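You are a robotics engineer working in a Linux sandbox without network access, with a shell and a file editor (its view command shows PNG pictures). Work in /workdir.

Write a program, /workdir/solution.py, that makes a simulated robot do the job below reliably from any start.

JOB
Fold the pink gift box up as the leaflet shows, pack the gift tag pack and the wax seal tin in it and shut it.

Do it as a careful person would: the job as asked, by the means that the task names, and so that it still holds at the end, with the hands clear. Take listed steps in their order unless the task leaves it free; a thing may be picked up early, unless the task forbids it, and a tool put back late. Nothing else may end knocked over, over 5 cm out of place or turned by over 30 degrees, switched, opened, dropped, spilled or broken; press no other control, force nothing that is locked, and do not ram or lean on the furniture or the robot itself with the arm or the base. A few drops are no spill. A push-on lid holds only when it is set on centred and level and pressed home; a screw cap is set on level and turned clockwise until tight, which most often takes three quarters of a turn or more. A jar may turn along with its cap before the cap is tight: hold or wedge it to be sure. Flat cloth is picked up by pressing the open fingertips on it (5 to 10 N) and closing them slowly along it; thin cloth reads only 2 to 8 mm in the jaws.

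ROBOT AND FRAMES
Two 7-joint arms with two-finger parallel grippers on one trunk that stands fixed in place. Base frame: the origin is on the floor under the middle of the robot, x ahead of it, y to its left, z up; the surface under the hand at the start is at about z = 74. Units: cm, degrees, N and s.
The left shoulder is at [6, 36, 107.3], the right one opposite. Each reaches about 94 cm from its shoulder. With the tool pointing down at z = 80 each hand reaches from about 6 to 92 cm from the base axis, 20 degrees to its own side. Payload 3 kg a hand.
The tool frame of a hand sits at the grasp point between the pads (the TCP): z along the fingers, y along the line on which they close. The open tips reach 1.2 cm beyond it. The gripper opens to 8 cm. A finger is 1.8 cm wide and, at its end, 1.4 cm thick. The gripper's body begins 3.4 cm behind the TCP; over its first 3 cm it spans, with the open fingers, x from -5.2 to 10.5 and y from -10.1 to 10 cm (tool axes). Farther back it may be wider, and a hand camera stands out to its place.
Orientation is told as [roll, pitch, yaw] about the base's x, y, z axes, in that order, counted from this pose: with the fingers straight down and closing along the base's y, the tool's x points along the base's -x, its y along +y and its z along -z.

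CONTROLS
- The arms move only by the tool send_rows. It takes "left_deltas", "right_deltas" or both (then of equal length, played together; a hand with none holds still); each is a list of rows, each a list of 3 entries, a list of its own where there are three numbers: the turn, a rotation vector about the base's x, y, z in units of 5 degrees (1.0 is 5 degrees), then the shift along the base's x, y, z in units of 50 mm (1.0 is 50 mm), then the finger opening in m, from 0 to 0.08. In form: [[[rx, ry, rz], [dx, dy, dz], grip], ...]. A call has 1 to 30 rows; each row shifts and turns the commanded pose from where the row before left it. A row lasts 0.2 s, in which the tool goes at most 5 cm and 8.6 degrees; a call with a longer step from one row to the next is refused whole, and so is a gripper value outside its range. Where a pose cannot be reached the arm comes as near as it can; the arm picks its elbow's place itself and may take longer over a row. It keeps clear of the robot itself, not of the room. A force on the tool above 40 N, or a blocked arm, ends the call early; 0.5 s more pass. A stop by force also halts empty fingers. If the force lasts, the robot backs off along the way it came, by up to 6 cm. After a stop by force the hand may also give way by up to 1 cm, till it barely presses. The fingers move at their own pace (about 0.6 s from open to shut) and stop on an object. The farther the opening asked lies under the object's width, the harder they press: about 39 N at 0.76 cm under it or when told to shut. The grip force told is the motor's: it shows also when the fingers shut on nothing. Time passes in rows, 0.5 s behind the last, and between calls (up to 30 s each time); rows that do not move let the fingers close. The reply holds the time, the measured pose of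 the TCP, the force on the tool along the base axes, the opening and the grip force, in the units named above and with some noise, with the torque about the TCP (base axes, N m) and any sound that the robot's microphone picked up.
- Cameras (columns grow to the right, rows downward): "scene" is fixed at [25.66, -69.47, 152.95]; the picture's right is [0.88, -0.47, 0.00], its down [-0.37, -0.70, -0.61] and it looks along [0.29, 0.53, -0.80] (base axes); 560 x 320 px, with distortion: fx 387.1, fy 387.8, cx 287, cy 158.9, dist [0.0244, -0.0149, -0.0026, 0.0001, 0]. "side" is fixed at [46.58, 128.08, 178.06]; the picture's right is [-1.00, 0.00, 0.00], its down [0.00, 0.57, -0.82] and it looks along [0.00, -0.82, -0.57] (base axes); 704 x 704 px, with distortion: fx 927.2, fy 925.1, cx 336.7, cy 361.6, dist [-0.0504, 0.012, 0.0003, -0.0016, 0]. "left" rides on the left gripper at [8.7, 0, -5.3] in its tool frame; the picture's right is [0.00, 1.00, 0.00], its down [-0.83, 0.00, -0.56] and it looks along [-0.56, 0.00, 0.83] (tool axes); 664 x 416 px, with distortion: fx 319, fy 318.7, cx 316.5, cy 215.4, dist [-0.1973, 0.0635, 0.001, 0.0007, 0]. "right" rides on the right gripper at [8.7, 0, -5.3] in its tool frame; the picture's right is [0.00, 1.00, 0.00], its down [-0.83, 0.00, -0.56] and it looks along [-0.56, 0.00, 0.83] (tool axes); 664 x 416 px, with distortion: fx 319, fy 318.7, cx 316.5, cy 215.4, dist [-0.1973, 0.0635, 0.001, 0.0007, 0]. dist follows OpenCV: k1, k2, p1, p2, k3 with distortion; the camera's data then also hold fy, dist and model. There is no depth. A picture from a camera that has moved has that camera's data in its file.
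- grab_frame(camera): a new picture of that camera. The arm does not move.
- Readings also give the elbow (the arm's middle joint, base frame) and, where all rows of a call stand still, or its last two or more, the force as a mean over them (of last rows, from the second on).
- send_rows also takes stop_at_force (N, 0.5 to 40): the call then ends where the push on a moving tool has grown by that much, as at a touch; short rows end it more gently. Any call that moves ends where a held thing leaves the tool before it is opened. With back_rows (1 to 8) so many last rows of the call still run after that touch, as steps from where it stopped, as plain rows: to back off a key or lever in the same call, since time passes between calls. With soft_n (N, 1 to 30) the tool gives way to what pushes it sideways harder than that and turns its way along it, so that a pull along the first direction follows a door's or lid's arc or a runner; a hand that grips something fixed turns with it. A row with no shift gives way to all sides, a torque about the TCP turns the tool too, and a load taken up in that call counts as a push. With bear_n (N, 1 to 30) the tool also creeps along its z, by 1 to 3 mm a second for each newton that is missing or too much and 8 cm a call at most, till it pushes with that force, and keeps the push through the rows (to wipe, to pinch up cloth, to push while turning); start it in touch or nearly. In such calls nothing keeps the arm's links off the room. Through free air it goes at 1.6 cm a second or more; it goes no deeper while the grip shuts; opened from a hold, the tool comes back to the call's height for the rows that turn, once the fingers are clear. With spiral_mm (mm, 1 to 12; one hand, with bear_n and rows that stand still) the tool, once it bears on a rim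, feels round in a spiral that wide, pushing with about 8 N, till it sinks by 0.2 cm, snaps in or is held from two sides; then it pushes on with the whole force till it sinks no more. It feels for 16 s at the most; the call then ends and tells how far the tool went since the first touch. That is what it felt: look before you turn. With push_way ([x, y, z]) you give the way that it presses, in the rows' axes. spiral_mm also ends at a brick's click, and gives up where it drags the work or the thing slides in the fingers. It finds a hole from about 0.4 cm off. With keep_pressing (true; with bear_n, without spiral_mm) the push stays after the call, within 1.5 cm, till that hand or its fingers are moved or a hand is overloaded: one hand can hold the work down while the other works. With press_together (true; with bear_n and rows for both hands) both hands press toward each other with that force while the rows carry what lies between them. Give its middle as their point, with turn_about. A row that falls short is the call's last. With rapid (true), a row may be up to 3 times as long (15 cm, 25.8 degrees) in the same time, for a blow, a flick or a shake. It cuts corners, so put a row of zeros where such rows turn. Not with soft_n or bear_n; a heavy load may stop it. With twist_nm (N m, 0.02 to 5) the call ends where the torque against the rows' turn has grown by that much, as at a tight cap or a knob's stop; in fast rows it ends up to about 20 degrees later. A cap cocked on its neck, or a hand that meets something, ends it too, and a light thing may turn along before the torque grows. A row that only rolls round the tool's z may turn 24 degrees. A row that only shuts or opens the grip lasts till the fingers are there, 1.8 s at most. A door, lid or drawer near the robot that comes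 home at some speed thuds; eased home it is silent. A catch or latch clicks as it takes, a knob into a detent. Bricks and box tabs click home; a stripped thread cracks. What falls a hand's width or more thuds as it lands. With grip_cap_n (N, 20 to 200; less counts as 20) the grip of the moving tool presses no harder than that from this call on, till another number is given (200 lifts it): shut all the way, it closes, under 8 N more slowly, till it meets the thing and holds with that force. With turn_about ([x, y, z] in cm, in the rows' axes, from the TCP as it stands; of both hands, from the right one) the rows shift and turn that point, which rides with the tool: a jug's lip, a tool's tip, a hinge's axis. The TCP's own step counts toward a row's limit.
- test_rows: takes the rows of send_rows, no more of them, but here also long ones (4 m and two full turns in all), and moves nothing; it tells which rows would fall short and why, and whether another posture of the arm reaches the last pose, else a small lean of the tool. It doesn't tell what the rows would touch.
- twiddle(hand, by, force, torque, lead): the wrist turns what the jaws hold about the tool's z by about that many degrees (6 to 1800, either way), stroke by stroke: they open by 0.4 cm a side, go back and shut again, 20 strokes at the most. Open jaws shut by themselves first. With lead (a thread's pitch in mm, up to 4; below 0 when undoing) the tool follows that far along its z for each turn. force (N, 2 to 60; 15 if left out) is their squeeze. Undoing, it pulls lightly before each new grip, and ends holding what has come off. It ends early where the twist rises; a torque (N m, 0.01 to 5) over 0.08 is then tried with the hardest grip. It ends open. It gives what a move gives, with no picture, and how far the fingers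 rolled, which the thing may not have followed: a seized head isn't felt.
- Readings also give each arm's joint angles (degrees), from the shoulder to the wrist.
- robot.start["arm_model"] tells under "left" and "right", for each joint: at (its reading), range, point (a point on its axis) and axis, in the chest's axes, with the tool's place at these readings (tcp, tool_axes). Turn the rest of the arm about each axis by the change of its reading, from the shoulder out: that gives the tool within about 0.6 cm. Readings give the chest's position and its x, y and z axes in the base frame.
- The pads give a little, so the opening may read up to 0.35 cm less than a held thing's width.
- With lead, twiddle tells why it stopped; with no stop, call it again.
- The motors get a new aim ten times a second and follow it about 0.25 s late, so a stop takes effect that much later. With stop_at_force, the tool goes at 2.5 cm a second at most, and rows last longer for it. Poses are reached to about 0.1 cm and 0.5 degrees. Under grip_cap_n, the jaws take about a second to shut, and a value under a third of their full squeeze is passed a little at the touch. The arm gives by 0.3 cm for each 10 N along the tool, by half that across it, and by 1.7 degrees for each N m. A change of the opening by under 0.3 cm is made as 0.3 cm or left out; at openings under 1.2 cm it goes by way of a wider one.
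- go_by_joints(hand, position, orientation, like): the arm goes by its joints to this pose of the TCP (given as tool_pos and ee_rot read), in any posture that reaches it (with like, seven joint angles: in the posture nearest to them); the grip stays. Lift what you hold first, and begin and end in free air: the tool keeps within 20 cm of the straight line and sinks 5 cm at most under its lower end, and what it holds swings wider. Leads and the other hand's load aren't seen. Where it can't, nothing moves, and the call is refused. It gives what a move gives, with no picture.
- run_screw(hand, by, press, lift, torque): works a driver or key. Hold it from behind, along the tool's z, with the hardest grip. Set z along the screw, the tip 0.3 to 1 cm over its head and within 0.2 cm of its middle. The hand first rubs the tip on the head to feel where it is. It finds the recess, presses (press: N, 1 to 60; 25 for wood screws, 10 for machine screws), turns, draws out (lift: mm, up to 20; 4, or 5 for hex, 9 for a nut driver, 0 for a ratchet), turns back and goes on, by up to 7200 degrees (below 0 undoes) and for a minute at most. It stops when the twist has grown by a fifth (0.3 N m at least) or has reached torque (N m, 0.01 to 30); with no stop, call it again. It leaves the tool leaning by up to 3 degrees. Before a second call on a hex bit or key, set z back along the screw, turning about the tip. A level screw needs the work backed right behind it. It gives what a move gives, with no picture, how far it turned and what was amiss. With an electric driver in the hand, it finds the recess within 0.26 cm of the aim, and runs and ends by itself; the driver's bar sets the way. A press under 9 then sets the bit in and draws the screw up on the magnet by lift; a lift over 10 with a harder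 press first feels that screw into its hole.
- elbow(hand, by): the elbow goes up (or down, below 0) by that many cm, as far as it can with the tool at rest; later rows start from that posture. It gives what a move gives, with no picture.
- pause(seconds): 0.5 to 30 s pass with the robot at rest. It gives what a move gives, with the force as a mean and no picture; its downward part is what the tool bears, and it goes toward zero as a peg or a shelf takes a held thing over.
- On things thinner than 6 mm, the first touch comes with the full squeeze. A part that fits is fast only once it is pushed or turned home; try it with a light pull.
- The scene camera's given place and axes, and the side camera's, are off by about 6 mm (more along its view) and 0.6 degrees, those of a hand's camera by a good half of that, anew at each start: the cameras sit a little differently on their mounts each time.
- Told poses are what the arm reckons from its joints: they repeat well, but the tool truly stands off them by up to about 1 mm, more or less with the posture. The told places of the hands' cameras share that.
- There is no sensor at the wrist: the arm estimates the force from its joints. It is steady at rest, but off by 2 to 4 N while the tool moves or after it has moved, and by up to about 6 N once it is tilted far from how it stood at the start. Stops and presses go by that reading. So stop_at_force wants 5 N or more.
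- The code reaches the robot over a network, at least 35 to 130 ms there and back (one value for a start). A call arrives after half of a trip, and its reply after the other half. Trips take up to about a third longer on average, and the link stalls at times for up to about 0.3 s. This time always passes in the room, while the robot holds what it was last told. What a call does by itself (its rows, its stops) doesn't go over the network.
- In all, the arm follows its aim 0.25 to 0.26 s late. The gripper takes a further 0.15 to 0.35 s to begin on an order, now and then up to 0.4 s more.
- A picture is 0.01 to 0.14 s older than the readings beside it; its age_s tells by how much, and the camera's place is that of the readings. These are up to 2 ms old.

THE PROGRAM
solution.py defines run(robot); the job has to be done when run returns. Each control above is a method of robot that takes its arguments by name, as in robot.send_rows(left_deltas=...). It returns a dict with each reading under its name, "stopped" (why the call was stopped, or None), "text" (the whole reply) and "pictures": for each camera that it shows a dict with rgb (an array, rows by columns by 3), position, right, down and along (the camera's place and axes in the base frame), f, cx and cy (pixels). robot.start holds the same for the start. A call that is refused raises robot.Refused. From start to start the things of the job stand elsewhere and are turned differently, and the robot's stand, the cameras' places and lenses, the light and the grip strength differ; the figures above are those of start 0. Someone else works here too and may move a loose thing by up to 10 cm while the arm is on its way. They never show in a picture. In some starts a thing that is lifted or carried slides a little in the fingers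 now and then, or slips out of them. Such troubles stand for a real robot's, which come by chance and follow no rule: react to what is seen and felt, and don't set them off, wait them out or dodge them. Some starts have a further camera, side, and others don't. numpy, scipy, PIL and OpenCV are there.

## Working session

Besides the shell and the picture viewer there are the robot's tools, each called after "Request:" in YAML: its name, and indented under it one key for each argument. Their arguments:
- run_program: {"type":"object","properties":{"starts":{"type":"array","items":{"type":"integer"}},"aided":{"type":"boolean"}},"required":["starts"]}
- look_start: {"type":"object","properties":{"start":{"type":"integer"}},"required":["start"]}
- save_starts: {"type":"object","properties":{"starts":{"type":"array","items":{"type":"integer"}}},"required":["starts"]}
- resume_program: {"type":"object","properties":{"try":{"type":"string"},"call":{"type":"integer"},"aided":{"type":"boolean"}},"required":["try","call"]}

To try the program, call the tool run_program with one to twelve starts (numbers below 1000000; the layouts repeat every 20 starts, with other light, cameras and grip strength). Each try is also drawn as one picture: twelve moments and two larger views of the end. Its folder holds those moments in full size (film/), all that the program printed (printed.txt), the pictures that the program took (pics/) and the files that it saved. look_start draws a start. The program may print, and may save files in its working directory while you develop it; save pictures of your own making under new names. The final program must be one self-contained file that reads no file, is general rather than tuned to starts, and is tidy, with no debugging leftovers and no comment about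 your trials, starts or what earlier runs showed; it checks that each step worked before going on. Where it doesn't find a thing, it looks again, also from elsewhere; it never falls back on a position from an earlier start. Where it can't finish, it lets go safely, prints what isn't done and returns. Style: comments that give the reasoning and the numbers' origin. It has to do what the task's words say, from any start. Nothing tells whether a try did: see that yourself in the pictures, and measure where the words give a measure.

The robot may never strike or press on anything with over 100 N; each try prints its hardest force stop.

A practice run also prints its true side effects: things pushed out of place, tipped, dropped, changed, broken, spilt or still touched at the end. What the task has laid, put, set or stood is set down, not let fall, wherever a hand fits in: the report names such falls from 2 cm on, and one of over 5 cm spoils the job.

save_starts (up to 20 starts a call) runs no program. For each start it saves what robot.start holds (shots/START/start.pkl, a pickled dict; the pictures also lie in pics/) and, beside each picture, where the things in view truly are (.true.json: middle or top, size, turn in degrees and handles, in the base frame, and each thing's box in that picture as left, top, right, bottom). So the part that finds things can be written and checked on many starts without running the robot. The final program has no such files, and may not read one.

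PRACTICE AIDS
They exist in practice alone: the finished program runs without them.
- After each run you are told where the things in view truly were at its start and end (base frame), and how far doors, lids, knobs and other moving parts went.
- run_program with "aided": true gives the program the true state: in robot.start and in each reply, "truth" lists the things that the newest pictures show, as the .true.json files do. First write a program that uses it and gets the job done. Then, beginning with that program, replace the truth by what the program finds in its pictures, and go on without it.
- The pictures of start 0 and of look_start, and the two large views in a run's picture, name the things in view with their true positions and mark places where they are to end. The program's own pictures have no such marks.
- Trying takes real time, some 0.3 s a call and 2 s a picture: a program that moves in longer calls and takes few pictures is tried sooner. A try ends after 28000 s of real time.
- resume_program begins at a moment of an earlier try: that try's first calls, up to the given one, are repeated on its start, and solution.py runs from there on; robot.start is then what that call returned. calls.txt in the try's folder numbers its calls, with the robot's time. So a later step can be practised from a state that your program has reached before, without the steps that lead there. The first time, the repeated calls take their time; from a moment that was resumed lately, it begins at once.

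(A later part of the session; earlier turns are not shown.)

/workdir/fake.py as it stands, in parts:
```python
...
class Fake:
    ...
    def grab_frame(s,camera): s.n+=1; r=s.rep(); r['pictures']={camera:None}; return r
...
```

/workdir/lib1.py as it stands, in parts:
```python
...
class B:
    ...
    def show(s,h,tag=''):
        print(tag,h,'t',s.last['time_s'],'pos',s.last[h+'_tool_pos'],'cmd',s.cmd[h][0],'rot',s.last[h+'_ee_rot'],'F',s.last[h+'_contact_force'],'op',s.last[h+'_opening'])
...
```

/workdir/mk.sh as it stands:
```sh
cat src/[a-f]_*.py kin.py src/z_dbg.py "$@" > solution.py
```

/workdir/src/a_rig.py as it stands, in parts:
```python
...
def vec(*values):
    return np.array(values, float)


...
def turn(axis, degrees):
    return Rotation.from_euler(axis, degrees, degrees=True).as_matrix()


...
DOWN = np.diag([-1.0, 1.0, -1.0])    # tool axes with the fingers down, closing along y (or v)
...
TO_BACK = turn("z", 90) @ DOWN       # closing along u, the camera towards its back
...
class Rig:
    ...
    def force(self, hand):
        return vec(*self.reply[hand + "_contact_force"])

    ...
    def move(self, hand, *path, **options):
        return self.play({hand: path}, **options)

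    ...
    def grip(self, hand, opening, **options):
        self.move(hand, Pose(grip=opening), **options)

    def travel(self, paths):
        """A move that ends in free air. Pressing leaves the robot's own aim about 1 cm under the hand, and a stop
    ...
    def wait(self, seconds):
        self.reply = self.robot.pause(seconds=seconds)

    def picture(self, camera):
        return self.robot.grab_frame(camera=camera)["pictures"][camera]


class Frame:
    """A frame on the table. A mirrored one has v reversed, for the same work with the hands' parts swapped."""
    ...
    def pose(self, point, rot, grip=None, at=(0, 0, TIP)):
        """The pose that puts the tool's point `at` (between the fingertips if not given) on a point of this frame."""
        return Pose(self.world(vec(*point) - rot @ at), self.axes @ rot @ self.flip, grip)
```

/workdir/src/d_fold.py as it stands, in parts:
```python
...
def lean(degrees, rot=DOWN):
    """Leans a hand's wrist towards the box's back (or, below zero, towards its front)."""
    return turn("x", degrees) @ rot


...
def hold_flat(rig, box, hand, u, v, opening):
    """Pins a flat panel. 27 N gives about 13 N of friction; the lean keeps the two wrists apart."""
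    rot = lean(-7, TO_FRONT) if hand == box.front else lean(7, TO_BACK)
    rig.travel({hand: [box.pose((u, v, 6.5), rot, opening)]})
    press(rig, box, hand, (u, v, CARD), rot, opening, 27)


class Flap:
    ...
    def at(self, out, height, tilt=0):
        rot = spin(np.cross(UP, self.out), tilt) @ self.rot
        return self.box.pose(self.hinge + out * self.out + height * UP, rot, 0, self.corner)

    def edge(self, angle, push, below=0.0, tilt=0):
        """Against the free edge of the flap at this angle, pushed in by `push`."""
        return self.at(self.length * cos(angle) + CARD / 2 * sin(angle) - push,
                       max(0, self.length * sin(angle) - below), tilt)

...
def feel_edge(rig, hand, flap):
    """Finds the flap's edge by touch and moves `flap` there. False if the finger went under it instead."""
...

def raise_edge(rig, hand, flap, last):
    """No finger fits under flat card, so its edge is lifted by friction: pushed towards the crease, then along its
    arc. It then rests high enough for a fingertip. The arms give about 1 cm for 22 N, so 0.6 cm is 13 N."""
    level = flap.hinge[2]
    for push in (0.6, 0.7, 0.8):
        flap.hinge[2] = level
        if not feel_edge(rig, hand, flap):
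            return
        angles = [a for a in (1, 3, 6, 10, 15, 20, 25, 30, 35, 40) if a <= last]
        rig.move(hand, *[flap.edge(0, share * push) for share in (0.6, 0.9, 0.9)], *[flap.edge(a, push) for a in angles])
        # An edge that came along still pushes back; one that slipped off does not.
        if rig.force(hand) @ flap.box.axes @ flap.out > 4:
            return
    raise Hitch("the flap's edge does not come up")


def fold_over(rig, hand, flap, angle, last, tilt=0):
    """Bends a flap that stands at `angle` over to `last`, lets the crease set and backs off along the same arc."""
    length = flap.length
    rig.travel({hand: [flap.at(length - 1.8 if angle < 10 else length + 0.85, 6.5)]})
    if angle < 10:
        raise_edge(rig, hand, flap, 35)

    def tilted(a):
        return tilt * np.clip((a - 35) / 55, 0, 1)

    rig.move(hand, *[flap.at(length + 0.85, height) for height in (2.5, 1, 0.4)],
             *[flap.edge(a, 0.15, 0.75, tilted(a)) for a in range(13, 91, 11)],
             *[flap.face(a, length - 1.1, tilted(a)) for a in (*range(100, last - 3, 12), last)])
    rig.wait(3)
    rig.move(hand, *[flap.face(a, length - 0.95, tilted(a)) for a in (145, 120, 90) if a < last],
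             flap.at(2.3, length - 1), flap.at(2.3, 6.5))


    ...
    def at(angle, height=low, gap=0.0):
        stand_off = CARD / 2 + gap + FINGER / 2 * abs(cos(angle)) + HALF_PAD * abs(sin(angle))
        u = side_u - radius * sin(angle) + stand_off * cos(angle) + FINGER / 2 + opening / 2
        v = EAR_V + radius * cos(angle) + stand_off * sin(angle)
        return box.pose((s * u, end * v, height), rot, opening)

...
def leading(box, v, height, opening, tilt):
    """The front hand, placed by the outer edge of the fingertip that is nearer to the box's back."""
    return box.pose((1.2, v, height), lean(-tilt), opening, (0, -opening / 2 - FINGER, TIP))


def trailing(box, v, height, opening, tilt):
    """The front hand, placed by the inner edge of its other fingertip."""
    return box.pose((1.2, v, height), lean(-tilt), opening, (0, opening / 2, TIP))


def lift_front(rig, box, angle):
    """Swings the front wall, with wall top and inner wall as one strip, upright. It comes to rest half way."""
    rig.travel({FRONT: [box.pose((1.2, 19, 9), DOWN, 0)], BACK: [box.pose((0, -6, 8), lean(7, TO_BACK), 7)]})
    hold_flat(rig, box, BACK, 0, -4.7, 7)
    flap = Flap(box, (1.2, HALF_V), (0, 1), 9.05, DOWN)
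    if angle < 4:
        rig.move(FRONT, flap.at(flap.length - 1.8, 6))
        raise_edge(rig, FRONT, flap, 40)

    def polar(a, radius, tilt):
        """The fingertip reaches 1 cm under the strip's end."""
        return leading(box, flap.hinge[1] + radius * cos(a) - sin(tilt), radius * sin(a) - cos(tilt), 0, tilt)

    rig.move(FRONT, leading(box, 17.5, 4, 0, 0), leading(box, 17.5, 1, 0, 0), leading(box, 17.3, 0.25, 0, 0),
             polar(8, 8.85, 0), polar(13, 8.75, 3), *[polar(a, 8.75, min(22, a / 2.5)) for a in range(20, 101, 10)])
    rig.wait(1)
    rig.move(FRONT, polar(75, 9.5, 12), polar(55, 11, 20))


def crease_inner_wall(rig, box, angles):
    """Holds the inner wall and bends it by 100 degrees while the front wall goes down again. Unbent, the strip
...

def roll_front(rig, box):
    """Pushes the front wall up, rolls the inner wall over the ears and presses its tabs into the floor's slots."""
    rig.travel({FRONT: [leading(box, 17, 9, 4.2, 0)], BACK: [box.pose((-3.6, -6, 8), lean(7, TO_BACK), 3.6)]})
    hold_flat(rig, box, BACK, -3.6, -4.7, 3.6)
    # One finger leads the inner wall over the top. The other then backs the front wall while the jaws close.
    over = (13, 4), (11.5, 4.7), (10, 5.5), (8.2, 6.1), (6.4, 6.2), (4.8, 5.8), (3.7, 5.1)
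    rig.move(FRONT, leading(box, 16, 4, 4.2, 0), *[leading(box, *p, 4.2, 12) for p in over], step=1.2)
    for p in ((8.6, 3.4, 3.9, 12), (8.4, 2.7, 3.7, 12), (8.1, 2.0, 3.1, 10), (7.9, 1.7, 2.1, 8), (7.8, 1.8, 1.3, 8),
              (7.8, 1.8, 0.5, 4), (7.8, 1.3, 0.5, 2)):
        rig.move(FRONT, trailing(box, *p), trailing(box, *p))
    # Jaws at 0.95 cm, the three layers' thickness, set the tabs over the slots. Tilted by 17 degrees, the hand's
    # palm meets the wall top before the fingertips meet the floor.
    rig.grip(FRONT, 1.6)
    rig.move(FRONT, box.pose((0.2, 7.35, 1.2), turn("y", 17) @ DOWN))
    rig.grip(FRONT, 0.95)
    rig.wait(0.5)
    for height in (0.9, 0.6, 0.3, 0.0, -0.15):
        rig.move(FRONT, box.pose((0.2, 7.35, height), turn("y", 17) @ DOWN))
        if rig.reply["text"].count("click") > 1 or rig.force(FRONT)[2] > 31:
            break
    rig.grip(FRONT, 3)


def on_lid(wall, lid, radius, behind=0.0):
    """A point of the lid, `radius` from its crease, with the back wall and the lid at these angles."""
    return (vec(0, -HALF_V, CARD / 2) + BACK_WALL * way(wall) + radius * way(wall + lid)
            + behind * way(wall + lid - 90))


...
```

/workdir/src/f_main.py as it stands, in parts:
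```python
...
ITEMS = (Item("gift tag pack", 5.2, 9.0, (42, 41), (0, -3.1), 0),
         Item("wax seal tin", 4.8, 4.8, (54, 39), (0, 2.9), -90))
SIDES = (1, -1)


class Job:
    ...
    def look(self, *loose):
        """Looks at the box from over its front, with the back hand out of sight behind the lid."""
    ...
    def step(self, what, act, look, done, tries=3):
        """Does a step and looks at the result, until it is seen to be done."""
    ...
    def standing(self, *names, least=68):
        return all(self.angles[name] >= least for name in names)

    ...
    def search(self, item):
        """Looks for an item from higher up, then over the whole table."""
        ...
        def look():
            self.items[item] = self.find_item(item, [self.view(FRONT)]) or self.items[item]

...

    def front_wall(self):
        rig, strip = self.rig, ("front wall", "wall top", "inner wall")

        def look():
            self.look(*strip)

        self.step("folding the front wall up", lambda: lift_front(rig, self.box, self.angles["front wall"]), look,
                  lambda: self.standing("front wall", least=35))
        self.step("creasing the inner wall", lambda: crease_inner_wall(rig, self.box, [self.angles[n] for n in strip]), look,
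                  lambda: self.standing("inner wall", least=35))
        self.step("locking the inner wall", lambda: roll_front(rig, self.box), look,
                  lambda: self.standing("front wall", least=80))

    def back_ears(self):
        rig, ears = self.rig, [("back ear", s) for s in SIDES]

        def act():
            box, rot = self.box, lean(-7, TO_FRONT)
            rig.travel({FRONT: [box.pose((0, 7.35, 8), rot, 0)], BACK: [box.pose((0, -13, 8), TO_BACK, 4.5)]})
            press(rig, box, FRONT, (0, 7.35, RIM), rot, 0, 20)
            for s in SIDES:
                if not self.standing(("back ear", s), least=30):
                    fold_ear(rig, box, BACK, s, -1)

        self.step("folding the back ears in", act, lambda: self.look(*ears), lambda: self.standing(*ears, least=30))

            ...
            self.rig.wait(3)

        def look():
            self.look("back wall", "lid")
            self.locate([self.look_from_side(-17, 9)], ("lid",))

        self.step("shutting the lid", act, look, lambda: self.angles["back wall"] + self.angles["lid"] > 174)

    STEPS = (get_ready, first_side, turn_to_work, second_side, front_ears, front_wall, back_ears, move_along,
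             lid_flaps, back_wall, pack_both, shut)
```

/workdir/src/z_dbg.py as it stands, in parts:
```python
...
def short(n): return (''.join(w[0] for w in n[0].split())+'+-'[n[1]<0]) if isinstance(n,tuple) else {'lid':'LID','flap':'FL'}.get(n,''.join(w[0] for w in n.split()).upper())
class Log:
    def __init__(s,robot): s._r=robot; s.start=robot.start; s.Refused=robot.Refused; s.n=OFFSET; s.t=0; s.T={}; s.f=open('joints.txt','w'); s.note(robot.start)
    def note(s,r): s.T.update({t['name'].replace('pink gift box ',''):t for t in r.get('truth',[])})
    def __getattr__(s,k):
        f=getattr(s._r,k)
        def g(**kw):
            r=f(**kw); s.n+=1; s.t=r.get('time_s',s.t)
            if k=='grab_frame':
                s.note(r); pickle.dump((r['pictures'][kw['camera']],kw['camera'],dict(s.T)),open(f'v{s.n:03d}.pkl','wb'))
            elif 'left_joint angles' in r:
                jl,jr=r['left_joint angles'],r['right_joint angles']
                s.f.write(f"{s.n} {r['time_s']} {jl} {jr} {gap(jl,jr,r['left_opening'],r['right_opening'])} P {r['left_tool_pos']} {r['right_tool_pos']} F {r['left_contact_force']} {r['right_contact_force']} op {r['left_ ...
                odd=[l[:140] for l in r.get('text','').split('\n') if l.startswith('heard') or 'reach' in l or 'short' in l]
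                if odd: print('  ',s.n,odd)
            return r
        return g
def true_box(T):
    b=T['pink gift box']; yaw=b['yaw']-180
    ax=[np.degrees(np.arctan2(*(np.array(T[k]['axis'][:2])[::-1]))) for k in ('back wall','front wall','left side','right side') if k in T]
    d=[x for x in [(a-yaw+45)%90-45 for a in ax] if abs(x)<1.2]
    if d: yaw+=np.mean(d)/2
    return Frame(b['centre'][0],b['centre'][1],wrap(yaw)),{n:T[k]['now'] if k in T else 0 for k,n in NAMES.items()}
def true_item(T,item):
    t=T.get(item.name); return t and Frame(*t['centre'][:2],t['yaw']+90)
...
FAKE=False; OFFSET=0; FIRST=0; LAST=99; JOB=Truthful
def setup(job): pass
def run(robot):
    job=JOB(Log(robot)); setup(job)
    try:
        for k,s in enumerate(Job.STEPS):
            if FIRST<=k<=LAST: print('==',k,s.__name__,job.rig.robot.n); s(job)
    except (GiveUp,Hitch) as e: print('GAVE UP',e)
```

```bash
cd /workdir; cat > jl.py <<'E'
import sys,glob,re
run=glob.glob(f'/workdir/runs/{sys.argv[1]}*')[0]; a,b=int(sys.argv[2]),int(sys.argv[3]); mode=sys.argv[4] if len(sys.argv)>4 else 'p'
for l in open(run+'/joints.txt'):
    n=int(l.split()[0])
    if not a<=n<=b: continue
    L=[eval(x) for x in re.findall(r'\[[^\]]*\]',l)[:6]]; g=re.search(r'\((-?[\d.]+), \(',l).group(1); op=re.search(r'op (\S+) (\S+)(.*)',l).groups()
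    f=lambda v,k=1:' '.join(f'{x:.{k}f}' for x in v)
    if mode=='j': print(n,f(L[0],0),'|',f(L[1],0),'gap',g)
    elif mode=='l': print(n,f(L[2],2),'F',f(L[4],0),op[0],'gap',g,op[2][:28])
    elif mode=='r': print(n,f(L[3],2),'F',f(L[5],0),op[1],'gap',g,op[2][:28])
    else: print(n,'L',f(L[2],2),'F',f(L[4],0),op[0],'| R',f(L[3],2),'F',f(L[5],0),op[1],'gap',g,op[2][:28])
E
python jl.py 054 121 134; echo; python jl.py 054 157 181; for n in 46 88 102 130 175; do python jl.py 054 $n $n j; done
```

```text
121 L 43.23 21.95 84.26 F 0 -2 -1 0.0 | R 42.09 -3.28 83.25 F 1 -0 -2 6.96 gap 9.4  
122 L 43.23 21.92 84.26 F 0 -1 -1 0.0 | R 42.08 -1.97 81.74 F 1 -2 -0 6.96 gap 8.3  
123 L 43.23 21.96 84.26 F -2 -2 0 0.0 | R 42.17 -1.96 76.06 F 1 0 -1 6.96 gap 9.8  
124 L 43.20 21.95 84.28 F -1 -2 0 0.0 | R 42.15 -1.94 75.56 F -3 -6 26 6.92 gap 9.9  
125 L 43.18 19.15 81.29 F 2 -2 0 0.0 | R 42.16 -1.94 75.56 F -1 -6 28 6.92 gap 6.2  
126 L 43.21 19.16 75.52 F -1 -2 8 0.0 | R 42.16 -1.94 75.56 F -1 -3 28 6.92 gap 3.8  
127 L 43.17 21.69 75.37 F 0 -2 1 0.0 | R 42.16 -1.93 75.56 F -2 -4 28 6.92 gap 5.7  
128 L 43.13 21.18 75.40 F 1 0 -1 0.0 | R 42.17 -1.93 75.56 F -2 -3 28 6.92 gap 5.2  stopped in row 9 (left hand
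129 L 43.13 21.18 75.38 F 1 1 0 0.0 | R 42.17 -1.93 75.56 F -1 -3 28 6.92 gap 5.2  stopped in row 4 (left hand
130 L 43.23 18.75 81.12 F 0 3 0 0.0 | R 42.18 -1.95 75.56 F -1 -4 28 6.93 gap 5.8  
131 L 43.32 19.43 78.70 F 2 0 -0 0.0 | R 42.26 -1.94 75.60 F 1 1 1 6.97 gap 5.3  stopped in row 2 (left hand
132 L 43.22 19.42 87.26 F 1 -1 -2 0.0 | R 42.26 -1.93 75.60 F 0 -1 3 6.97 gap 8.2  
133 L 43.26 19.41 87.28 F 1 -1 -2 0.0 | R 42.25 -1.92 87.14 F 2 -0 -1 6.96 gap 5.5  
134 L 42.03 11.96 93.37 F -0 -2 1 8.0 | R 41.92 -31.99 91.14 F 2 -2 -1 6.96 gap 30.9  

157 L 43.31 22.71 84.28 F -1 -1 -0 4.2 | R 38.52 -4.01 83.17 F 0 -1 -1 3.56 gap 11.6  
158 L 43.28 22.71 84.32 F 1 -1 0 4.2 | R 38.49 -2.62 81.80 F -1 -2 -1 3.56 gap 10.5  
159 L 43.28 22.71 84.32 F -0 -2 -0 4.2 | R 38.50 -2.61 76.07 F -1 -2 -0 3.56 gap 11.7  
160 L 43.24 22.73 84.35 F -0 -2 -2 4.2 | R 38.49 -2.60 75.58 F -3 -7 25 3.55 gap 11.9  
161 L 43.29 9.55 79.75 F 1 -0 1 4.2 | R 38.50 -2.57 75.58 F -3 -6 26 3.55 gap 1.9  
162 L 43.22 9.21 79.12 F -1 -1 -0 3.9 | R 38.50 -2.57 75.58 F -1 -5 26 3.55 gap 1.3  
163 L 43.30 9.10 78.53 F -1 -2 3 3.61 | R 38.50 -2.57 75.58 F -1 -5 26 3.55 gap 1.2  
164 L 43.28 9.02 77.69 F 1 -2 1 3.14 | R 38.50 -2.56 75.58 F -2 -5 29 3.55 gap 0.5  
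165 L 43.30 9.18 77.29 F 2 -4 1 2.24 | R 38.50 -2.49 75.57 F -1 -4 28 3.55 gap 0.4  
166 L 43.28 9.45 77.26 F 2 -8 0 1.65 | R 38.50 -2.48 75.57 F -1 -4 28 3.55 gap 0.5  
167 L 43.25 9.70 77.16 F 1 -9 -0 1.0 | R 38.50 -2.44 75.57 F -1 -2 26 3.55 gap 0.3  
168 L 43.26 9.72 77.11 F -5 -4 13 0.92 | R 38.50 -2.44 75.57 F -1 -2 27 3.55 gap 0.3  
169 L 43.23 9.69 77.13 F 1 -4 -1 1.65 | R 38.50 -2.44 75.57 F -1 -2 27 3.55 gap 0.1  
170 L 42.72 9.59 76.53 F 1 -2 0 1.64 | R 38.50 -2.44 75.57 F -2 -2 28 3.55 gap -0.1  
171 L 42.65 9.65 76.55 F 0 -0 -1 1.11 | R 38.50 -2.43 75.57 F -1 -1 28 3.55 gap -0.1  
172 L 42.65 9.67 76.55 F -0 0 -0 1.07 | R 38.50 -2.44 75.57 F -1 -1 27 3.55 gap -0.1  
173 L 42.67 9.69 76.45 F -1 -0 5 1.04 | R 38.50 -2.43 75.57 F -1 -1 27 3.55 gap 0.0  
174 L 42.70 9.69 76.15 F -0 2 8 1.04 | R 38.50 -2.44 75.57 F -1 -1 27 3.55 gap -0.1  
175 L 42.72 9.69 76.04 F -2 3 12 1.03 | R 38.50 -2.44 75.57 F -1 -1 27 3.55 gap -0.0  
176 L 42.74 9.68 75.99 F -5 5 19 1.04 | R 38.50 -2.44 75.57 F -1 -1 27 3.55 gap -0.1  
177 L 42.76 9.69 75.94 F -5 4 22 1.06 | R 38.50 -2.44 75.57 F -1 -1 27 3.55 gap -0.1  
178 L 42.72 9.68 76.08 F 0 -3 0 2.99 | R 38.50 -2.44 75.57 F -1 -1 27 3.56 gap -0.1  
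179 L 42.13 11.32 93.33 F 1 -1 2 8.0 | R 41.99 -32.90 90.28 F 1 -1 -0 3.56 gap 32.2  
180 L 42.13 11.23 93.36 F -0 -2 0 8.0 | R 42.05 -32.81 91.26 F 2 -0 -1 3.56 gap 32.0  
46 -7 53 53 117 -65 45 -29 | -19 32 29 142 -59 11 1 gap 2.6
88 -94 -33 144 140 74 23 -108 | -18 55 53 112 -62 48 -19 gap 3.7
102 -7 37 35 128 -46 28 -25 | -20 53 54 119 -59 47 -18 gap -0.3
130 -94 -21 128 150 47 23 -9 | -20 52 53 131 -76 34 1 gap 5.8
175 -12 36 40 134 -25 36 48 | -19 48 52 136 -78 30 6 gap -0.0
```

```bash
cd /workdir; python - <<'E'
s=open('src/d_fold.py').read()
a=s.index('def raise_edge'); b=s.index('def fold_over')
s=s[:a]+'''def raise_edge(rig, hand, flap, last):
    """No finger fits under flat card, so its edge is lifted by friction: pushed towards the crease, then along its
    arc. It then rests high enough for a fingertip. The arms give about 1 cm for 22 N, so the push is 13 N."""
    push = 0.6
    if feel_edge(rig, hand, flap):
        rig.move(hand, *[flap.edge(0, share * push) for share in (0.6, 0.9, 0.9)],
                 *[flap.edge(a, push) for a in (1, 3, 6, *range(10, last + 1, 5))])


'''+s[b:]
s=s.replace('''    for height in (0.9, 0.6, 0.3, 0.0, -0.15):
        rig.move(FRONT, box.pose((0.2, 7.35, height), turn("y", 17) @ DOWN))
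        if rig.reply["text"].count("click") > 1 or rig.force(FRONT)[2] > 31:
            break
''','''    clicks = 0
    for height in (0.6, 0.2, 0.0, *np.arange(-0.15, -1, -0.13)):
        rig.move(FRONT, box.pose((0.2, 7.35, height), turn("y", 17) @ DOWN))
        clicks += rig.reply["text"].count("click")
        if clicks > 1 or rig.force(FRONT)[2] > 33:
            break
''')
s=s.replace('''def roll_front(rig, box):''','''def roll_front(rig, box, sprung):''')
s=s.replace('''    # One finger leads''','''    if sprung:
        # A roll that did not lock springs back half way, too high for the path below; it is first drawn back down.
        rig.move(FRONT, leading(box, 14, 9, 0, 0), leading(box, 3.2, 9, 0, 0), leading(box, 3.2, 4.6, 0, 0))
        rig.move(FRONT, leading(box, 8, 4.6, 0, 0), leading(box, 11.5, 4.2, 0, 0), step=1.2)
        rig.wait(2)
        rig.move(FRONT, leading(box, 9, 4.6, 0, 0), leading(box, 9, 9, 0, 0), leading(box, 17, 9, 4.2, 0))
    # One finger leads''')
s=s.replace('''def lift_front(rig, box, angle):''','''def lift_front(rig, box, raised):''').replace("    if angle < 4:\n","    if not raised:\n")
open('src/d_fold.py','w').write(s)
s=open('src/f_main.py').read()
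a=s.index('    def front_wall'); b=s.index('    def back_ears')
s=s[:a]+'''    def front_wall(self):
        def act():
            lift_front(self.rig, self.box, raised=self.angles["front wall"] + self.angles["wall top"] / 2 > 5)

        self.step("folding the front wall up", act, lambda: self.look(*STRIP), lambda: self.standing("front wall", least=35))

    def inner_wall(self):
        self.step("creasing the inner wall", lambda: crease_inner_wall(self.rig, self.box, [self.angles[n] for n in STRIP]),
                  lambda: self.look(*STRIP), lambda: self.standing("inner wall", least=35))

    def lock_front(self):
        self.step("locking the inner wall", lambda: roll_front(self.rig, self.box, sprung=self.angles["front wall"] > 35),
                  lambda: self.look(*STRIP), lambda: self.standing("front wall", least=80))

'''+s[b:]
s=s.replace("front_ears, front_wall, back_ears, move_along,\n             lid_flaps","front_ears, front_wall, inner_wall, lock_front,\n             back_ears, move_along, lid_flaps")
s=s.replace("SIDES = (1, -1)\n",'SIDES = (1, -1)\nSTRIP = ("front wall", "wall top", "inner wall")\n')
open('src/f_main.py','w').write(s)
s=open('src/z_dbg.py').read()
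s=s.replace("def setup(job): pass",'''def setup(job):
    if not FIRST: return
    R=job.rig.robot
    for c in ('scene','left'): job.rig.picture(c)
    job.box,a=true_box(R.T); job.angles.update(a); job.items={i:true_item(R.T,i) or Frame(*i.parking,0) for i in ITEMS}
    if MOUNT is not None: job.mounts['left']=vec(*MOUNT)
MOUNT=None''')
s=s.replace("s.note(robot.start)","s.note(robot.start); s.pics=0")
open('src/z_dbg.py','w').write(s)
E
cat > rs.sh <<'E'
# sh rs.sh OFFSET FIRST LAST [extra python]
echo "OFFSET=$1; FIRST=$2; LAST=$3; $4" > tmp/x.py; sh mk.sh tmp/x.py
E
sed -n '179,182p' runs/054_start0/calls.txt; sh rs.sh 180 7 99
```

```text
179 290.5 s send_rows
180 291.3 s send_rows
181 291.4 s grab_frame
182 294.2 s send_rows
```

Request:
resume_program:
  try: "054_start0"
  call: 180
  aided: true

```text
start 0: the program ran to its end; ended at 372 s after 58 calls; force stops 6, the hardest at 42 N; side effects: none; picture: runs/055_start0/film.png
truly, at the start (base frame, cm): pink gift box middle [47.1, -14.0, 74.1], turned 153.0 degrees; gift tag pack middle [41.9, 14.2, 74.8], turned -21.0 degrees; pink gift box inside top [47.0, -14.2, 74.3], turned 153.0 degrees; wax seal tin middle [53.1, 13.0, 74.8], turned -76.0 degrees; pink gift box left back ear middle [51.9, -27.4, 74.1], turned to 0.0 degrees (shut 90.0, open 0.0); pink gift box left side middle [56.3, -18.7, 74.1], turned to 0.0 degrees (shut 90.0, open 0.0); pink gift box left lid wing middle [46.7, -35.6, 74.1], turned to 0.0 degrees (shut 90.0, open 0.0); pink gift box back wall middle [42.7, -22.8, 74.1], turned to -0.0 degrees (shut 90.0, open 0.0); pink gift box left front ear middle [60.8, -9.7, 74.1], turned to -0.0 degrees (shut 90.0, open 0.0); pink gift box lid middle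 [38.5, -31.1, 74.1], turned to 0.0 degrees (shut 90.0, open 0.0); pink gift box front wall middle [51.6, -5.3, 74.1], turned to -0.0 degrees (shut 90.0, open 0.0); roller handle middle [69.0, -46.1, 76.5], turned -90.0 degrees; pink gift box wall top middle [52.7, -3.0, 74.1], turned to -0.0 degrees (shut 90.0, open 0.0); iron type holder middle [69.0, 4.0, 75.0], turned -90.0 degrees; pink gift box right back ear middle [33.5, -18.1, 74.1], turned to 0.0 degrees (shut 90.0, open 0.0); pink gift box inner wall middle [53.8, -0.9, 74.1], turned to 0.0 degrees (shut 90.0, open 0.0)
truly, at the end (base frame, cm): pink gift box middle [41.1, 4.0, 74.2], turned 173.0 degrees; gift tag pack middle [42.1, 40.9, 74.8], turned 90.0 degrees; pink gift box inside top [41.1, 3.8, 74.3], turned 173.0 degrees; wax seal tin middle [54.0, 39.0, 74.8], turned -76.0 degrees; pink gift box inner wall middle [42.1, 12.4, 79.1], turned to 70.5 degrees (shut 90.0, open 0.0); pink gift box wall top middle [42.4, 14.3, 77.9], turned to 31.9 degrees (shut 90.0, open 0.0); pink gift box front wall middle [42.2, 12.9, 75.9], turned to 51.8 degrees (shut 90.0, open 0.0); pink gift box left front ear middle [47.6, 10.7, 76.5], turned to 88.5 degrees (shut 90.0, open 0.0); pink gift box right front ear middle [36.4, 11.9, 76.5], turned to 90.3 degrees (shut 90.0, open 0.0); pink gift box lid flap middle [37.8, -23.8, 74.2], turned to 0.6 degrees (shut 90.0, open 0.0); pink gift box left side middle [49.4, 3.0, 76.3], turned to 84.5 degrees (shut 90.0, open 0.0); pink gift box right side middle [32.9, 5.0, 76.3], turned to 85.3 degrees (shut 90.0, open 0.0); pink gift box lid middle [38.9, -15.0, 74.2], turned to -0.0 degrees (shut 90.0, open 0.0); pink gift box right lid wing middle [29.6, -14.2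, 74.2], turned to 0.0 degrees (shut 90.0, open 0.0); pink gift box left lid wing middle [48.1, -16.4, 74.2], turned to 0.1 degrees (shut 90.0, open 0.0); pink gift box left back ear middle [48.9, -6.7, 76.2], turned to -14.7 degrees (shut 90.0, open 0.0)
truly, parts that move: pink gift box left back ear turns from 90 (shut) to 0 (open) degrees: 0 at the start, -46.6 to 0.3 on the way, -14.7 at the end; pink gift box left side turns from 90 (shut) to 0 (open) degrees: 0 at the start, 0 to 151.4 on the way, 84.5 at the end; pink gift box left lid wing turns from 90 (shut) to 0 (open) degrees: 0 at the start, 0 to 0.1 on the way, 0.1 at the end; pink gift box back wall turns from 90 (shut) to 0 (open) degrees: -0 at the start, -0.7 to 0.3 on the way, 0 at the end; pink gift box left front ear turns from 90 (shut) to 0 (open) degrees: -0 at the start, -46.7 to 156.7 on the way, 88.5 at the end; pink gift box lid turns from 90 (shut) to 0 (open) degrees: 0 at the start, -0.3 to 0.2 on the way, -0 at the end; pink gift box front wall turns from 90 (shut) to 0 (open) degrees: -0 at the start, -0.1 to 90.7 on the way, 51.8 at the end; pink gift box wall top turns from 90 (shut) to 0 (open) degrees: -0 at the start, -0 to 62.1 on the way, 31.9 at the end
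== 7 lock_front 182
   187 ['left hand out of reach, approached as far as the arm can: row 5 (row 5: the arm would meet the other arm; short by 2.1 cm and 0.0 degrees)']
locking the inner wall: stopped in row 1 (left hand): the force on the tool passed its limit at 42 N (the readings are from after the stop); the commanded pose is now the measured one
[218|341] 41.1 4.0 -6.9 FW=52 WT=32 IW=71
   223 ['left hand out of reach, approached as far as the arm can: row 5 (row 5: the arm would meet the other arm; short by 1.9 cm and 0.0 degrees)']
locking the inner wall: stopped in row 6 (right hand): the force on the tool passed its limit at 40 N (the readings are from after the stop) (hand on the other arm); the commanded pose is now the measured one
[228|357] 41.1 4.0 -6.9 FW=52 WT=32 IW=71
   233 ['left hand out of reach, approached as far as the arm can: row 5 (row 5: the arm would meet the other arm; short by 2.1 cm and 0.0 degrees)']
locking the inner wall: stopped in row 6 (left hand): the force on the tool passed its limit at 40 N (the readings are from after the stop) (hand on the other arm); the commanded pose is now the measured one
[238|372] 41.1 4.0 -6.9 FW=52 WT=32 IW=70
GAVE UP locking the inner wall
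```

```bash
cd /workdir; python - <<'E'
s=open('src/d_fold.py').read()
a=s.index('        rig.move(FRONT, leading(box, 14, 9, 0, 0)'); b=s.index('    # One finger leads')
s=s[:a]+'''        rig.move(FRONT, leading(box, 4, 7.5, 8, 0), leading(box, 4, 4.6, 8, 0))
        rig.move(FRONT, leading(box, 8, 4.6, 8, 0), leading(box, 12, 4.2, 8, 0), step=1.2)
        rig.wait(2)
        rig.move(FRONT, leading(box, 8, 4.6, 8, 0), leading(box, 8, 8, 8, 0), leading(box, 17, 8, 4.2, 0))
        rig.robot.show()
'''+s[b:]
open('src/d_fold.py','w').write(s)
s=open('src/z_dbg.py').read()
s=s.replace("    def __getattr__(s,k):","""    def show(s,cam='side'):
        s.grab_frame(camera=cam); b,a=true_box(s.T); print(f'   ({s.n}) {b.x:.1f} {b.y:.1f} {b.yaw:.1f}',' '.join(f'{short(n)}={x:.0f}' for n,x in a.items() if abs(x)>1.5 and abs(x-s.a.get(n,0))>1.5)); s.a=a
    a={}
    def __getattr__(s,k):""")
open('src/z_dbg.py','w').write(s)
E
sh rs.sh 180 7 99
```

```text
(no output)
```

Request:
resume_program:
  try: "054_start0"
  call: 180
  aided: true

```text
start 0: the program ran to its end; ended at 372 s after 51 calls; force stops 3, the hardest at 48 N; side effects: none; picture: runs/056_start0/film.png
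truly, at the start (base frame, cm): pink gift box middle [47.1, -14.0, 74.1], turned 153.0 degrees; gift tag pack middle [41.9, 14.2, 74.8], turned -21.0 degrees; pink gift box inside top [47.0, -14.2, 74.3], turned 153.0 degrees; wax seal tin middle [53.1, 13.0, 74.8], turned -76.0 degrees; pink gift box left back ear middle [51.9, -27.4, 74.1], turned to 0.0 degrees (shut 90.0, open 0.0); pink gift box left side middle [56.3, -18.7, 74.1], turned to 0.0 degrees (shut 90.0, open 0.0); pink gift box left lid wing middle [46.7, -35.6, 74.1], turned to 0.0 degrees (shut 90.0, open 0.0); pink gift box back wall middle [42.7, -22.8, 74.1], turned to -0.0 degrees (shut 90.0, open 0.0); pink gift box left front ear middle [60.8, -9.7, 74.1], turned to -0.0 degrees (shut 90.0, open 0.0); pink gift box lid middle [38.5, -31.1, 74.1], turned to 0.0 degrees (shut 90.0, open 0.0); pink gift box front wall middle [51.6, -5.3, 74.1], turned to -0.0 degrees (shut 90.0, open 0.0); roller handle middle [69.0, -46.1, 76.5], turned -90.0 degrees; pink gift box wall top middle [52.7, -3.0, 74.1], turned to -0.0 degrees (shut 90.0, open 0.0); iron type holder middle [69.0, 4.0, 75.0], turned -90.0 degrees; pink gift box right back ear middle [33.5, -18.1, 74.1], turned to 0.0 degrees (shut 90.0, open 0.0); pink gift box inner wall middle [53.8, -0.9, 74.1], turned to 0.0 degrees (shut 90.0, open 0.0)
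truly, at the end (base frame, cm): pink gift box middle [40.8, 2.4, 74.2], turned 173.0 degrees; gift tag pack middle [42.1, 40.9, 74.8], turned 90.0 degrees; pink gift box inside top [40.8, 2.3, 74.3], turned 173.0 degrees; wax seal tin middle [54.0, 39.0, 74.8], turned -76.0 degrees; pink gift box inner wall middle [42.1, 12.0, 78.6], turned to 54.7 degrees (shut 90.0, open 0.0); pink gift box wall top middle [42.3, 13.6, 77.0], turned to 50.5 degrees (shut 90.0, open 0.0); pink gift box right front ear middle [36.2, 10.4, 76.5], turned to 90.4 degrees (shut 90.0, open 0.0); pink gift box left front ear middle [47.4, 9.0, 76.5], turned to 88.6 degrees (shut 90.0, open 0.0); pink gift box front wall middle [42.0, 11.8, 75.4], turned to 34.8 degrees (shut 90.0, open 0.0); pink gift box lid flap middle [37.2, -25.3, 74.2], turned to 0.6 degrees (shut 90.0, open 0.0); pink gift box right side middle [32.6, 3.5, 76.3], turned to 85.4 degrees (shut 90.0, open 0.0); pink gift box left side middle [49.1, 1.4, 76.3], turned to 84.6 degrees (shut 90.0, open 0.0); pink gift box lid middle [38.3, -16.5, 74.2], turned to -0.0 degrees (shut 90.0, open 0.0); pink gift box left lid wing middle [47.6, -18.0, 74.2], turned to 0.1 degrees (shut 90.0, open 0.0); pink gift box right lid wing middle [29.1, -15.6, 74.2], turned to 0.0 degrees (shut 90.0, open 0.0); pink gift box right back ear middle [30.6, -6.0, 76.2], turned to -16.1 degrees (shut 90.0, open 0.0)
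truly, parts that move: pink gift box left back ear turns from 90 (shut) to 0 (open) degrees: 0 at the start, -14.7 to 0 on the way, -14.7 at the end; pink gift box left side turns from 90 (shut) to 0 (open) degrees: 0 at the start, 0 to 89.3 on the way, 84.6 at the end; pink gift box left lid wing turns from 90 (shut) to 0 (open) degrees: 0 at the start, 0 to 0.1 on the way, 0.1 at the end; pink gift box back wall turns from 90 (shut) to 0 (open) degrees: -0 at the start, -0.2 to 0.3 on the way, 0 at the end; pink gift box left front ear turns from 90 (shut) to 0 (open) degrees: -0 at the start, -0 to 102.2 on the way, 88.6 at the end; pink gift box lid turns from 90 (shut) to 0 (open) degrees: 0 at the start, -0.1 to 0.1 on the way, -0 at the end; pink gift box front wall turns from 90 (shut) to 0 (open) degrees: -0 at the start, -0 to 52.2 on the way, 34.8 at the end; pink gift box wall top turns from 90 (shut) to 0 (open) degrees: -0 at the start, -0 to 90.2 on the way, 50.5 at the end
== 7 lock_front 182
   (191) 41.0 4.0 -6.2 s+=85 s-=85 fe+=88 fe-=88 be+=-15 be-=-16 FW=33 WT=24 IW=54
locking the inner wall: stopped in row 2 (left hand): the force on the tool passed its limit at 48 N (the readings are from after the stop); the commanded pose is now the measured one
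[198|317] 40.9 3.5 -6.9 FW=42 WT=46 IW=63
   (208) 40.9 3.6 -7.0 fe-=90 FW=30 WT=34 IW=48
locking the inner wall: stopped in row 2 (left hand): the force on the tool passed its limit at 48 N (the readings are from after the stop); the commanded pose is now the measured one
[215|346] 40.9 3.1 -7.0 FW=37 WT=50 IW=55
   (224) 40.9 3.2 -7.0 WT=37 IW=40
locking the inner wall: stopped in row 2 (left hand): the force on the tool passed its limit at 45 N (the readings are from after the stop); the commanded pose is now the measured one
[231|372] 40.8 2.4 -7.2 FW=35 WT=50 IW=55
GAVE UP locking the inner wall
```

```bash
cd /workdir; python - <<'E'
s=open('src/d_fold.py').read()
a=s.index('    if sprung:'); b=s.index('    for p in ((8.6, 3.4')
s=s[:a]+'''    if sprung:
        # After a roll that did not lock, the inner wall is bent far enough to pass under the leading finger.
        rig.move(FRONT, trailing(box, 12, 7, 6.5, 25), trailing(box, 12, 2.2, 6.5, 25))
        rig.move(FRONT, trailing(box, 10, 2.6, 6.5, 25), trailing(box, 7.9, 3.5, 6.5, 25), step=1.2)
        rig.robot.show()
        rig.move(FRONT, trailing(box, 8.0, 3.5, 4.2, 22))
        rig.robot.show()
    else:
        over = (13, 4), (11.5, 4.7), (10, 5.5), (8.2, 6.1), (6.4, 6.2), (4.8, 5.8), (3.7, 5.1)
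        rig.move(FRONT, leading(box, 16, 4, 4.2, 0), *[leading(box, *p, 4.2, 12) for p in over], step=1.2)
    # One finger has led the inner wall over the top. The other now backs the front wall while the jaws close.
'''+s[b:]
open('src/d_fold.py','w').write(s)
s=open('src/f_main.py').read()
s=s.replace('''        self.step("locking the inner wall", lambda: roll_front(self.rig, self.box, sprung=self.angles["front wall"] > 35),
                  lambda: self.look(*STRIP), lambda: self.standing("front wall", least=80))''','''        def act():
            roll_front(self.rig, self.box, sprung=self.angles["wall top"] + self.angles["inner wall"] > 82)

        self.step("locking the inner wall", act, lambda: self.look(*STRIP), lambda: self.standing("front wall", least=80))''')
open('src/f_main.py','w').write(s)
E
sh rs.sh 180 7 99
```

```text
(no output)
```

Request:
resume_program:
  try: "054_start0"
  call: 180
  aided: true

```text
start 0: the program ran to its end; ended at 376 s after 70 calls; force stops 0; side effects: none; picture: runs/057_start0/film.png
truly, at the start (base frame, cm): pink gift box middle [47.1, -14.0, 74.1], turned 153.0 degrees; gift tag pack middle [41.9, 14.2, 74.8], turned -21.0 degrees; pink gift box inside top [47.0, -14.2, 74.3], turned 153.0 degrees; wax seal tin middle [53.1, 13.0, 74.8], turned -76.0 degrees; pink gift box left back ear middle [51.9, -27.4, 74.1], turned to 0.0 degrees (shut 90.0, open 0.0); pink gift box left side middle [56.3, -18.7, 74.1], turned to 0.0 degrees (shut 90.0, open 0.0); pink gift box left lid wing middle [46.7, -35.6, 74.1], turned to 0.0 degrees (shut 90.0, open 0.0); pink gift box back wall middle [42.7, -22.8, 74.1], turned to -0.0 degrees (shut 90.0, open 0.0); pink gift box left front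 ear middle [60.8, -9.7, 74.1], turned to -0.0 degrees (shut 90.0, open 0.0); pink gift box lid middle [38.5, -31.1, 74.1], turned to 0.0 degrees (shut 90.0, open 0.0); pink gift box front wall middle [51.6, -5.3, 74.1], turned to -0.0 degrees (shut 90.0, open 0.0); roller handle middle [69.0, -46.1, 76.5], turned -90.0 degrees; pink gift box wall top middle [52.7, -3.0, 74.1], turned to -0.0 degrees (shut 90.0, open 0.0); iron type holder middle [69.0, 4.0, 75.0], turned -90.0 degrees; pink gift box right back ear middle [33.5, -18.1, 74.1], turned to 0.0 degrees (shut 90.0, open 0.0); pink gift box inner wall middle [53.8, -0.9, 74.1], turned to 0.0 degrees (shut 90.0, open 0.0)
truly, at the end (base frame, cm): pink gift box middle [40.9, 4.1, 74.1], turned 174.0 degrees; gift tag pack middle [42.1, 40.9, 74.8], turned 90.0 degrees; pink gift box inside top [40.9, 3.9, 74.3], turned 174.0 degrees; wax seal tin middle [54.0, 39.0, 74.8], turned -76.0 degrees; pink gift box inner wall middle [41.8, 12.5, 79.1], turned to 70.9 degrees (shut 90.0, open 0.0); pink gift box wall top middle [42.0, 14.4, 77.9], turned to 32.2 degrees (shut 90.0, open 0.0); pink gift box front wall middle [41.9, 13.0, 75.9], turned to 52.3 degrees (shut 90.0, open 0.0); pink gift box right front ear middle [36.1, 12.1, 76.5], turned to 88.3 degrees (shut 90.0, open 0.0); pink gift box left front ear middle [47.3, 10.9, 76.5], turned to 88.1 degrees (shut 90.0, open 0.0); pink gift box lid flap middle [38.0, -23.7, 74.2], turned to 0.6 degrees (shut 90.0, open 0.0); pink gift box right side middle [32.7, 5.0, 76.3], turned to 85.4 degrees (shut 90.0, open 0.0); pink gift box left side middle [49.2, 3.2, 76.3], turned to 84.6 degrees (shut 90.0, open 0.0); pink gift box lid middle [38.9, -14.9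, 74.2], turned to -0.5 degrees (shut 90.0, open 0.0); pink gift box left lid wing middle [48.1, -16.2, 74.2], turned to 0.1 degrees (shut 90.0, open 0.0); pink gift box right lid wing middle [29.6, -14.2, 74.2], turned to 0.0 degrees (shut 90.0, open 0.0); pink gift box right back ear middle [31.0, -4.6, 76.2], turned to -16.1 degrees (shut 90.0, open 0.0)
truly, parts that move: pink gift box left back ear turns from 90 (shut) to 0 (open) degrees: 0 at the start, -14.7 to 0 on the way, -14.7 at the end; pink gift box left side turns from 90 (shut) to 0 (open) degrees: 0 at the start, 0 to 89.1 on the way, 84.6 at the end; pink gift box left lid wing turns from 90 (shut) to 0 (open) degrees: 0 at the start, 0 to 0.1 on the way, 0.1 at the end; pink gift box back wall turns from 90 (shut) to 0 (open) degrees: -0 at the start, -0.2 to 0.6 on the way, 0.4 at the end; pink gift box left front ear turns from 90 (shut) to 0 (open) degrees: -0 at the start, -0 to 90.1 on the way, 88.1 at the end; pink gift box lid turns from 90 (shut) to 0 (open) degrees: 0 at the start, -0.6 to 0.1 on the way, -0.5 at the end; pink gift box front wall turns from 90 (shut) to 0 (open) degrees: -0 at the start, -0 to 90.6 on the way, 52.3 at the end; pink gift box wall top turns from 90 (shut) to 0 (open) degrees: -0 at the start, -0 to 59.6 on the way, 32.2 at the end
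== 7 lock_front 182
   (189) 41.0 4.0 -6.2 s+=85 s-=85 fe+=89 fe-=89 be+=-15 be-=-16 FW=87 WT=32 IW=71
   (191) 41.0 4.0 -6.7 FW=85
locking the inner wall: stopped in row 2 (left hand): the held thing left the tool; the commanded pose is now the measured one
[202|318] 40.9 4.0 -6.2 FW=52 WT=32 IW=71
   (209) 40.9 4.0 -6.2 FW=89
   (211) 40.9 4.0 -6.2 
locking the inner wall: stopped in row 1 (left hand): the held thing left the tool; the commanded pose is now the measured one
[230|352] 40.9 4.1 -5.9 FW=52 WT=32 IW=71
   (237) 40.9 4.1 -5.9 FW=89
   (239) 41.0 4.1 -6.2 
locking the inner wall: stopped in row 2 (left hand): the held thing left the tool; the commanded pose is now the measured one
[250|376] 40.9 4.1 -6.2 FW=52 WT=32 IW=71
GAVE UP locking the inner wall
```

```bash
cd /workdir; python jl.py 057 191 201 l; echo; python jl.py 057 211 229 l; echo; python jl.py 057 239 249 l; grep -o 'op .*' runs/037_start4/joints.txt | sed -n 10,20p | tr '\n' ';'
```

```text
192 42.96 10.83 79.01 F 0 -1 0 3.86 gap 1.2  
193 42.90 10.70 78.23 F 1 -2 1 3.87 gap 0.9  
194 42.91 10.62 77.44 F -1 -4 -0 3.09 gap 0.3  
195 42.95 10.91 77.01 F 1 2 1 2.15 gap 0.3  
196 43.01 11.24 76.97 F 1 -2 -0 1.28 gap 0.5  stopped in row 2 (left hand
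197 42.98 11.19 77.02 F -0 -4 -0 3.51 gap 0.4  
198 43.02 11.30 87.27 F 2 -1 -2 3.48 gap 1.8  
199 43.08 11.26 87.27 F 1 -2 -0 3.48 gap 0.6  
200 43.06 11.27 87.28 F 1 -3 0 3.48 gap 0.5  
201 42.11 12.90 93.35 F 1 -2 -2 8.0 gap 31.1  

212 42.85 10.83 79.07 F 2 -0 -0 3.88 gap 1.3  
213 42.83 10.67 78.40 F 3 -2 1 3.88 gap 1.0  
214 42.79 10.67 77.59 F -1 -1 1 3.1 gap 0.6  
215 42.89 10.96 77.14 F -0 0 0 2.15 gap 0.5  
216 42.95 11.25 77.08 F 0 2 -2 1.3 gap 0.6  
217 42.93 11.32 77.07 F 1 -7 0 0.99 gap 0.4  
218 42.94 11.33 77.04 F -5 -2 13 0.92 gap 0.3  
219 42.92 11.27 77.04 F 0 -5 1 1.63 gap 0.2  
220 42.27 11.20 76.46 F 3 -4 1 1.63 gap -0.0  
221 42.23 11.37 76.45 F 1 1 -1 1.04 gap -0.0  
222 42.24 11.39 76.45 F 1 2 -1 1.02 gap 0.1  
223 42.39 11.38 76.14 F -0 4 6 1.02 gap 0.1  
224 42.41 11.42 76.00 F 2 2 -1 0.88 gap 0.0  stopped in row 1 (left hand
225 42.42 11.35 76.08 F 1 -3 2 3.5 gap -0.0  
226 42.43 11.40 87.18 F -1 -2 -1 3.48 gap 1.7  
227 42.42 11.38 87.18 F -0 -2 0 3.48 gap 0.2  
228 42.43 11.40 87.19 F -1 -1 -0 3.48 gap 0.1  
229 41.90 13.00 93.22 F 1 -1 -2 7.97 gap 32.1  

240 42.73 10.84 79.09 F 2 -1 -1 3.95 gap 0.7  
241 42.79 10.80 78.33 F 1 -1 1 3.65 gap 0.5  
242 42.74 10.69 77.56 F 2 -1 -0 3.17 gap 0.3  
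243 42.86 11.11 77.26 F 0 2 2 1.86 gap 0.4  
244 42.84 11.34 77.15 F 1 1 -1 1.38 gap 0.6  stopped in row 2 (left hand
245 42.83 11.28 77.23 F 1 -3 -0 3.49 gap 0.6  
246 42.83 11.33 87.31 F -2 -1 -2 3.46 gap 1.7  
247 42.87 11.31 87.28 F 0 -2 -1 3.46 gap 0.6  
248 42.88 11.32 87.27 F 0 -2 -1 3.46 gap 0.6  
249 41.91 13.07 93.31 F -0 -1 -2 7.99 gap 32.1  
op 4.17 3.56;op 3.86 3.56;op 3.86 3.56;op 3.14 3.56;op 2.18 3.56;op 1.46 3.56;op 1.01 3.56;op 0.9 3.56;op 3.02 3.56;op 2.97 3.56;
```

```bash
cd /workdir; python - <<'E'
s=open('src/d_fold.py').read()
a=s.index('def roll_front'); b=s.index('def on_lid')
s=s[:a]+'''def insist(rig, hand, pose):
    """Goes to a pose although the jaws' hold on springy card comes and goes, which the robot takes for a lost thing
    and stops at. Returns the number of clicks heard."""
    clicks = 0
    for _ in range(4):
        try:
            rig.move(hand, pose, pose)
        except Hitch as hitch:
            if "left the tool" not in str(hitch):
                raise
        clicks += rig.reply["text"].count("click")
        if not rig.reply["stopped"]:
            break
    return clicks


def roll_front(rig, box, sprung):
    """Pushes the front wall up, rolls the inner wall over the ears and presses its tabs into the floor's slots."""
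    rig.travel({FRONT: [leading(box, 17, 9, 4.2, 0)], BACK: [box.pose((-3.6, -6, 8), lean(7, TO_BACK), 3.6)]})
    hold_flat(rig, box, BACK, -3.6, -4.9, 3.6)
    if sprung:
        # After a roll that did not lock, the inner wall is bent far enough to pass under the leading finger.
        rig.move(FRONT, trailing(box, 12, 7, 6.5, 25), trailing(box, 12, 2.2, 6.5, 25))
        rig.move(FRONT, *[trailing(box, *p) for p in ((10, 2.6, 6.5, 25), (7.9, 3.5, 6.5, 25), (8, 3.5, 4.2, 22))], step=1.2)
    else:
        over = (13, 4), (11.5, 4.7), (10, 5.5), (8.2, 6.1), (6.4, 6.2), (4.8, 5.8), (3.7, 5.1)
        rig.move(FRONT, leading(box, 16, 4, 4.2, 0), *[leading(box, *p, 4.2, 12) for p in over], step=1.2)
    # One finger has led the inner wall over the top. The other now backs the front wall while the jaws close.
    for p in ((8.6, 3.4, 3.9, 12), (8.4, 2.7, 3.7, 12), (8.1, 2.0, 3.1, 10), (7.9, 1.7, 2.1, 8), (7.8, 1.8, 1.3, 8),
              (7.8, 1.8, 0.5, 4), (7.8, 1.3, 0.5, 2)):
        insist(rig, FRONT, trailing(box, *p))
    # Jaws at 0.95 cm, the three layers' thickness, set the tabs over the slots. Tilted by 17 degrees, the hand's
    # palm meets the wall top before the fingertips meet the floor. The two tabs click home at just under 30 N.
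    rig.grip(FRONT, 1.6)
    tilted = turn("y", 17) @ DOWN
    insist(rig, FRONT, box.pose((0.2, 7.35, 1.2), tilted))
    rig.grip(FRONT, 0.95)
    rig.wait(0.5)
    clicks = 0
    for height in (0.6, 0.2, 0.0, *np.arange(-0.15, -1, -0.13)):
        clicks += insist(rig, FRONT, box.pose((0.2, 7.35, height), tilted))
        if clicks > 1 or rig.force(FRONT)[2] > 33:
            break
    rig.grip(FRONT, 3)


'''+s[b:]
open('src/d_fold.py','w').write(s)
E
sh rs.sh 180 7 99
```

```text
(no output)
```

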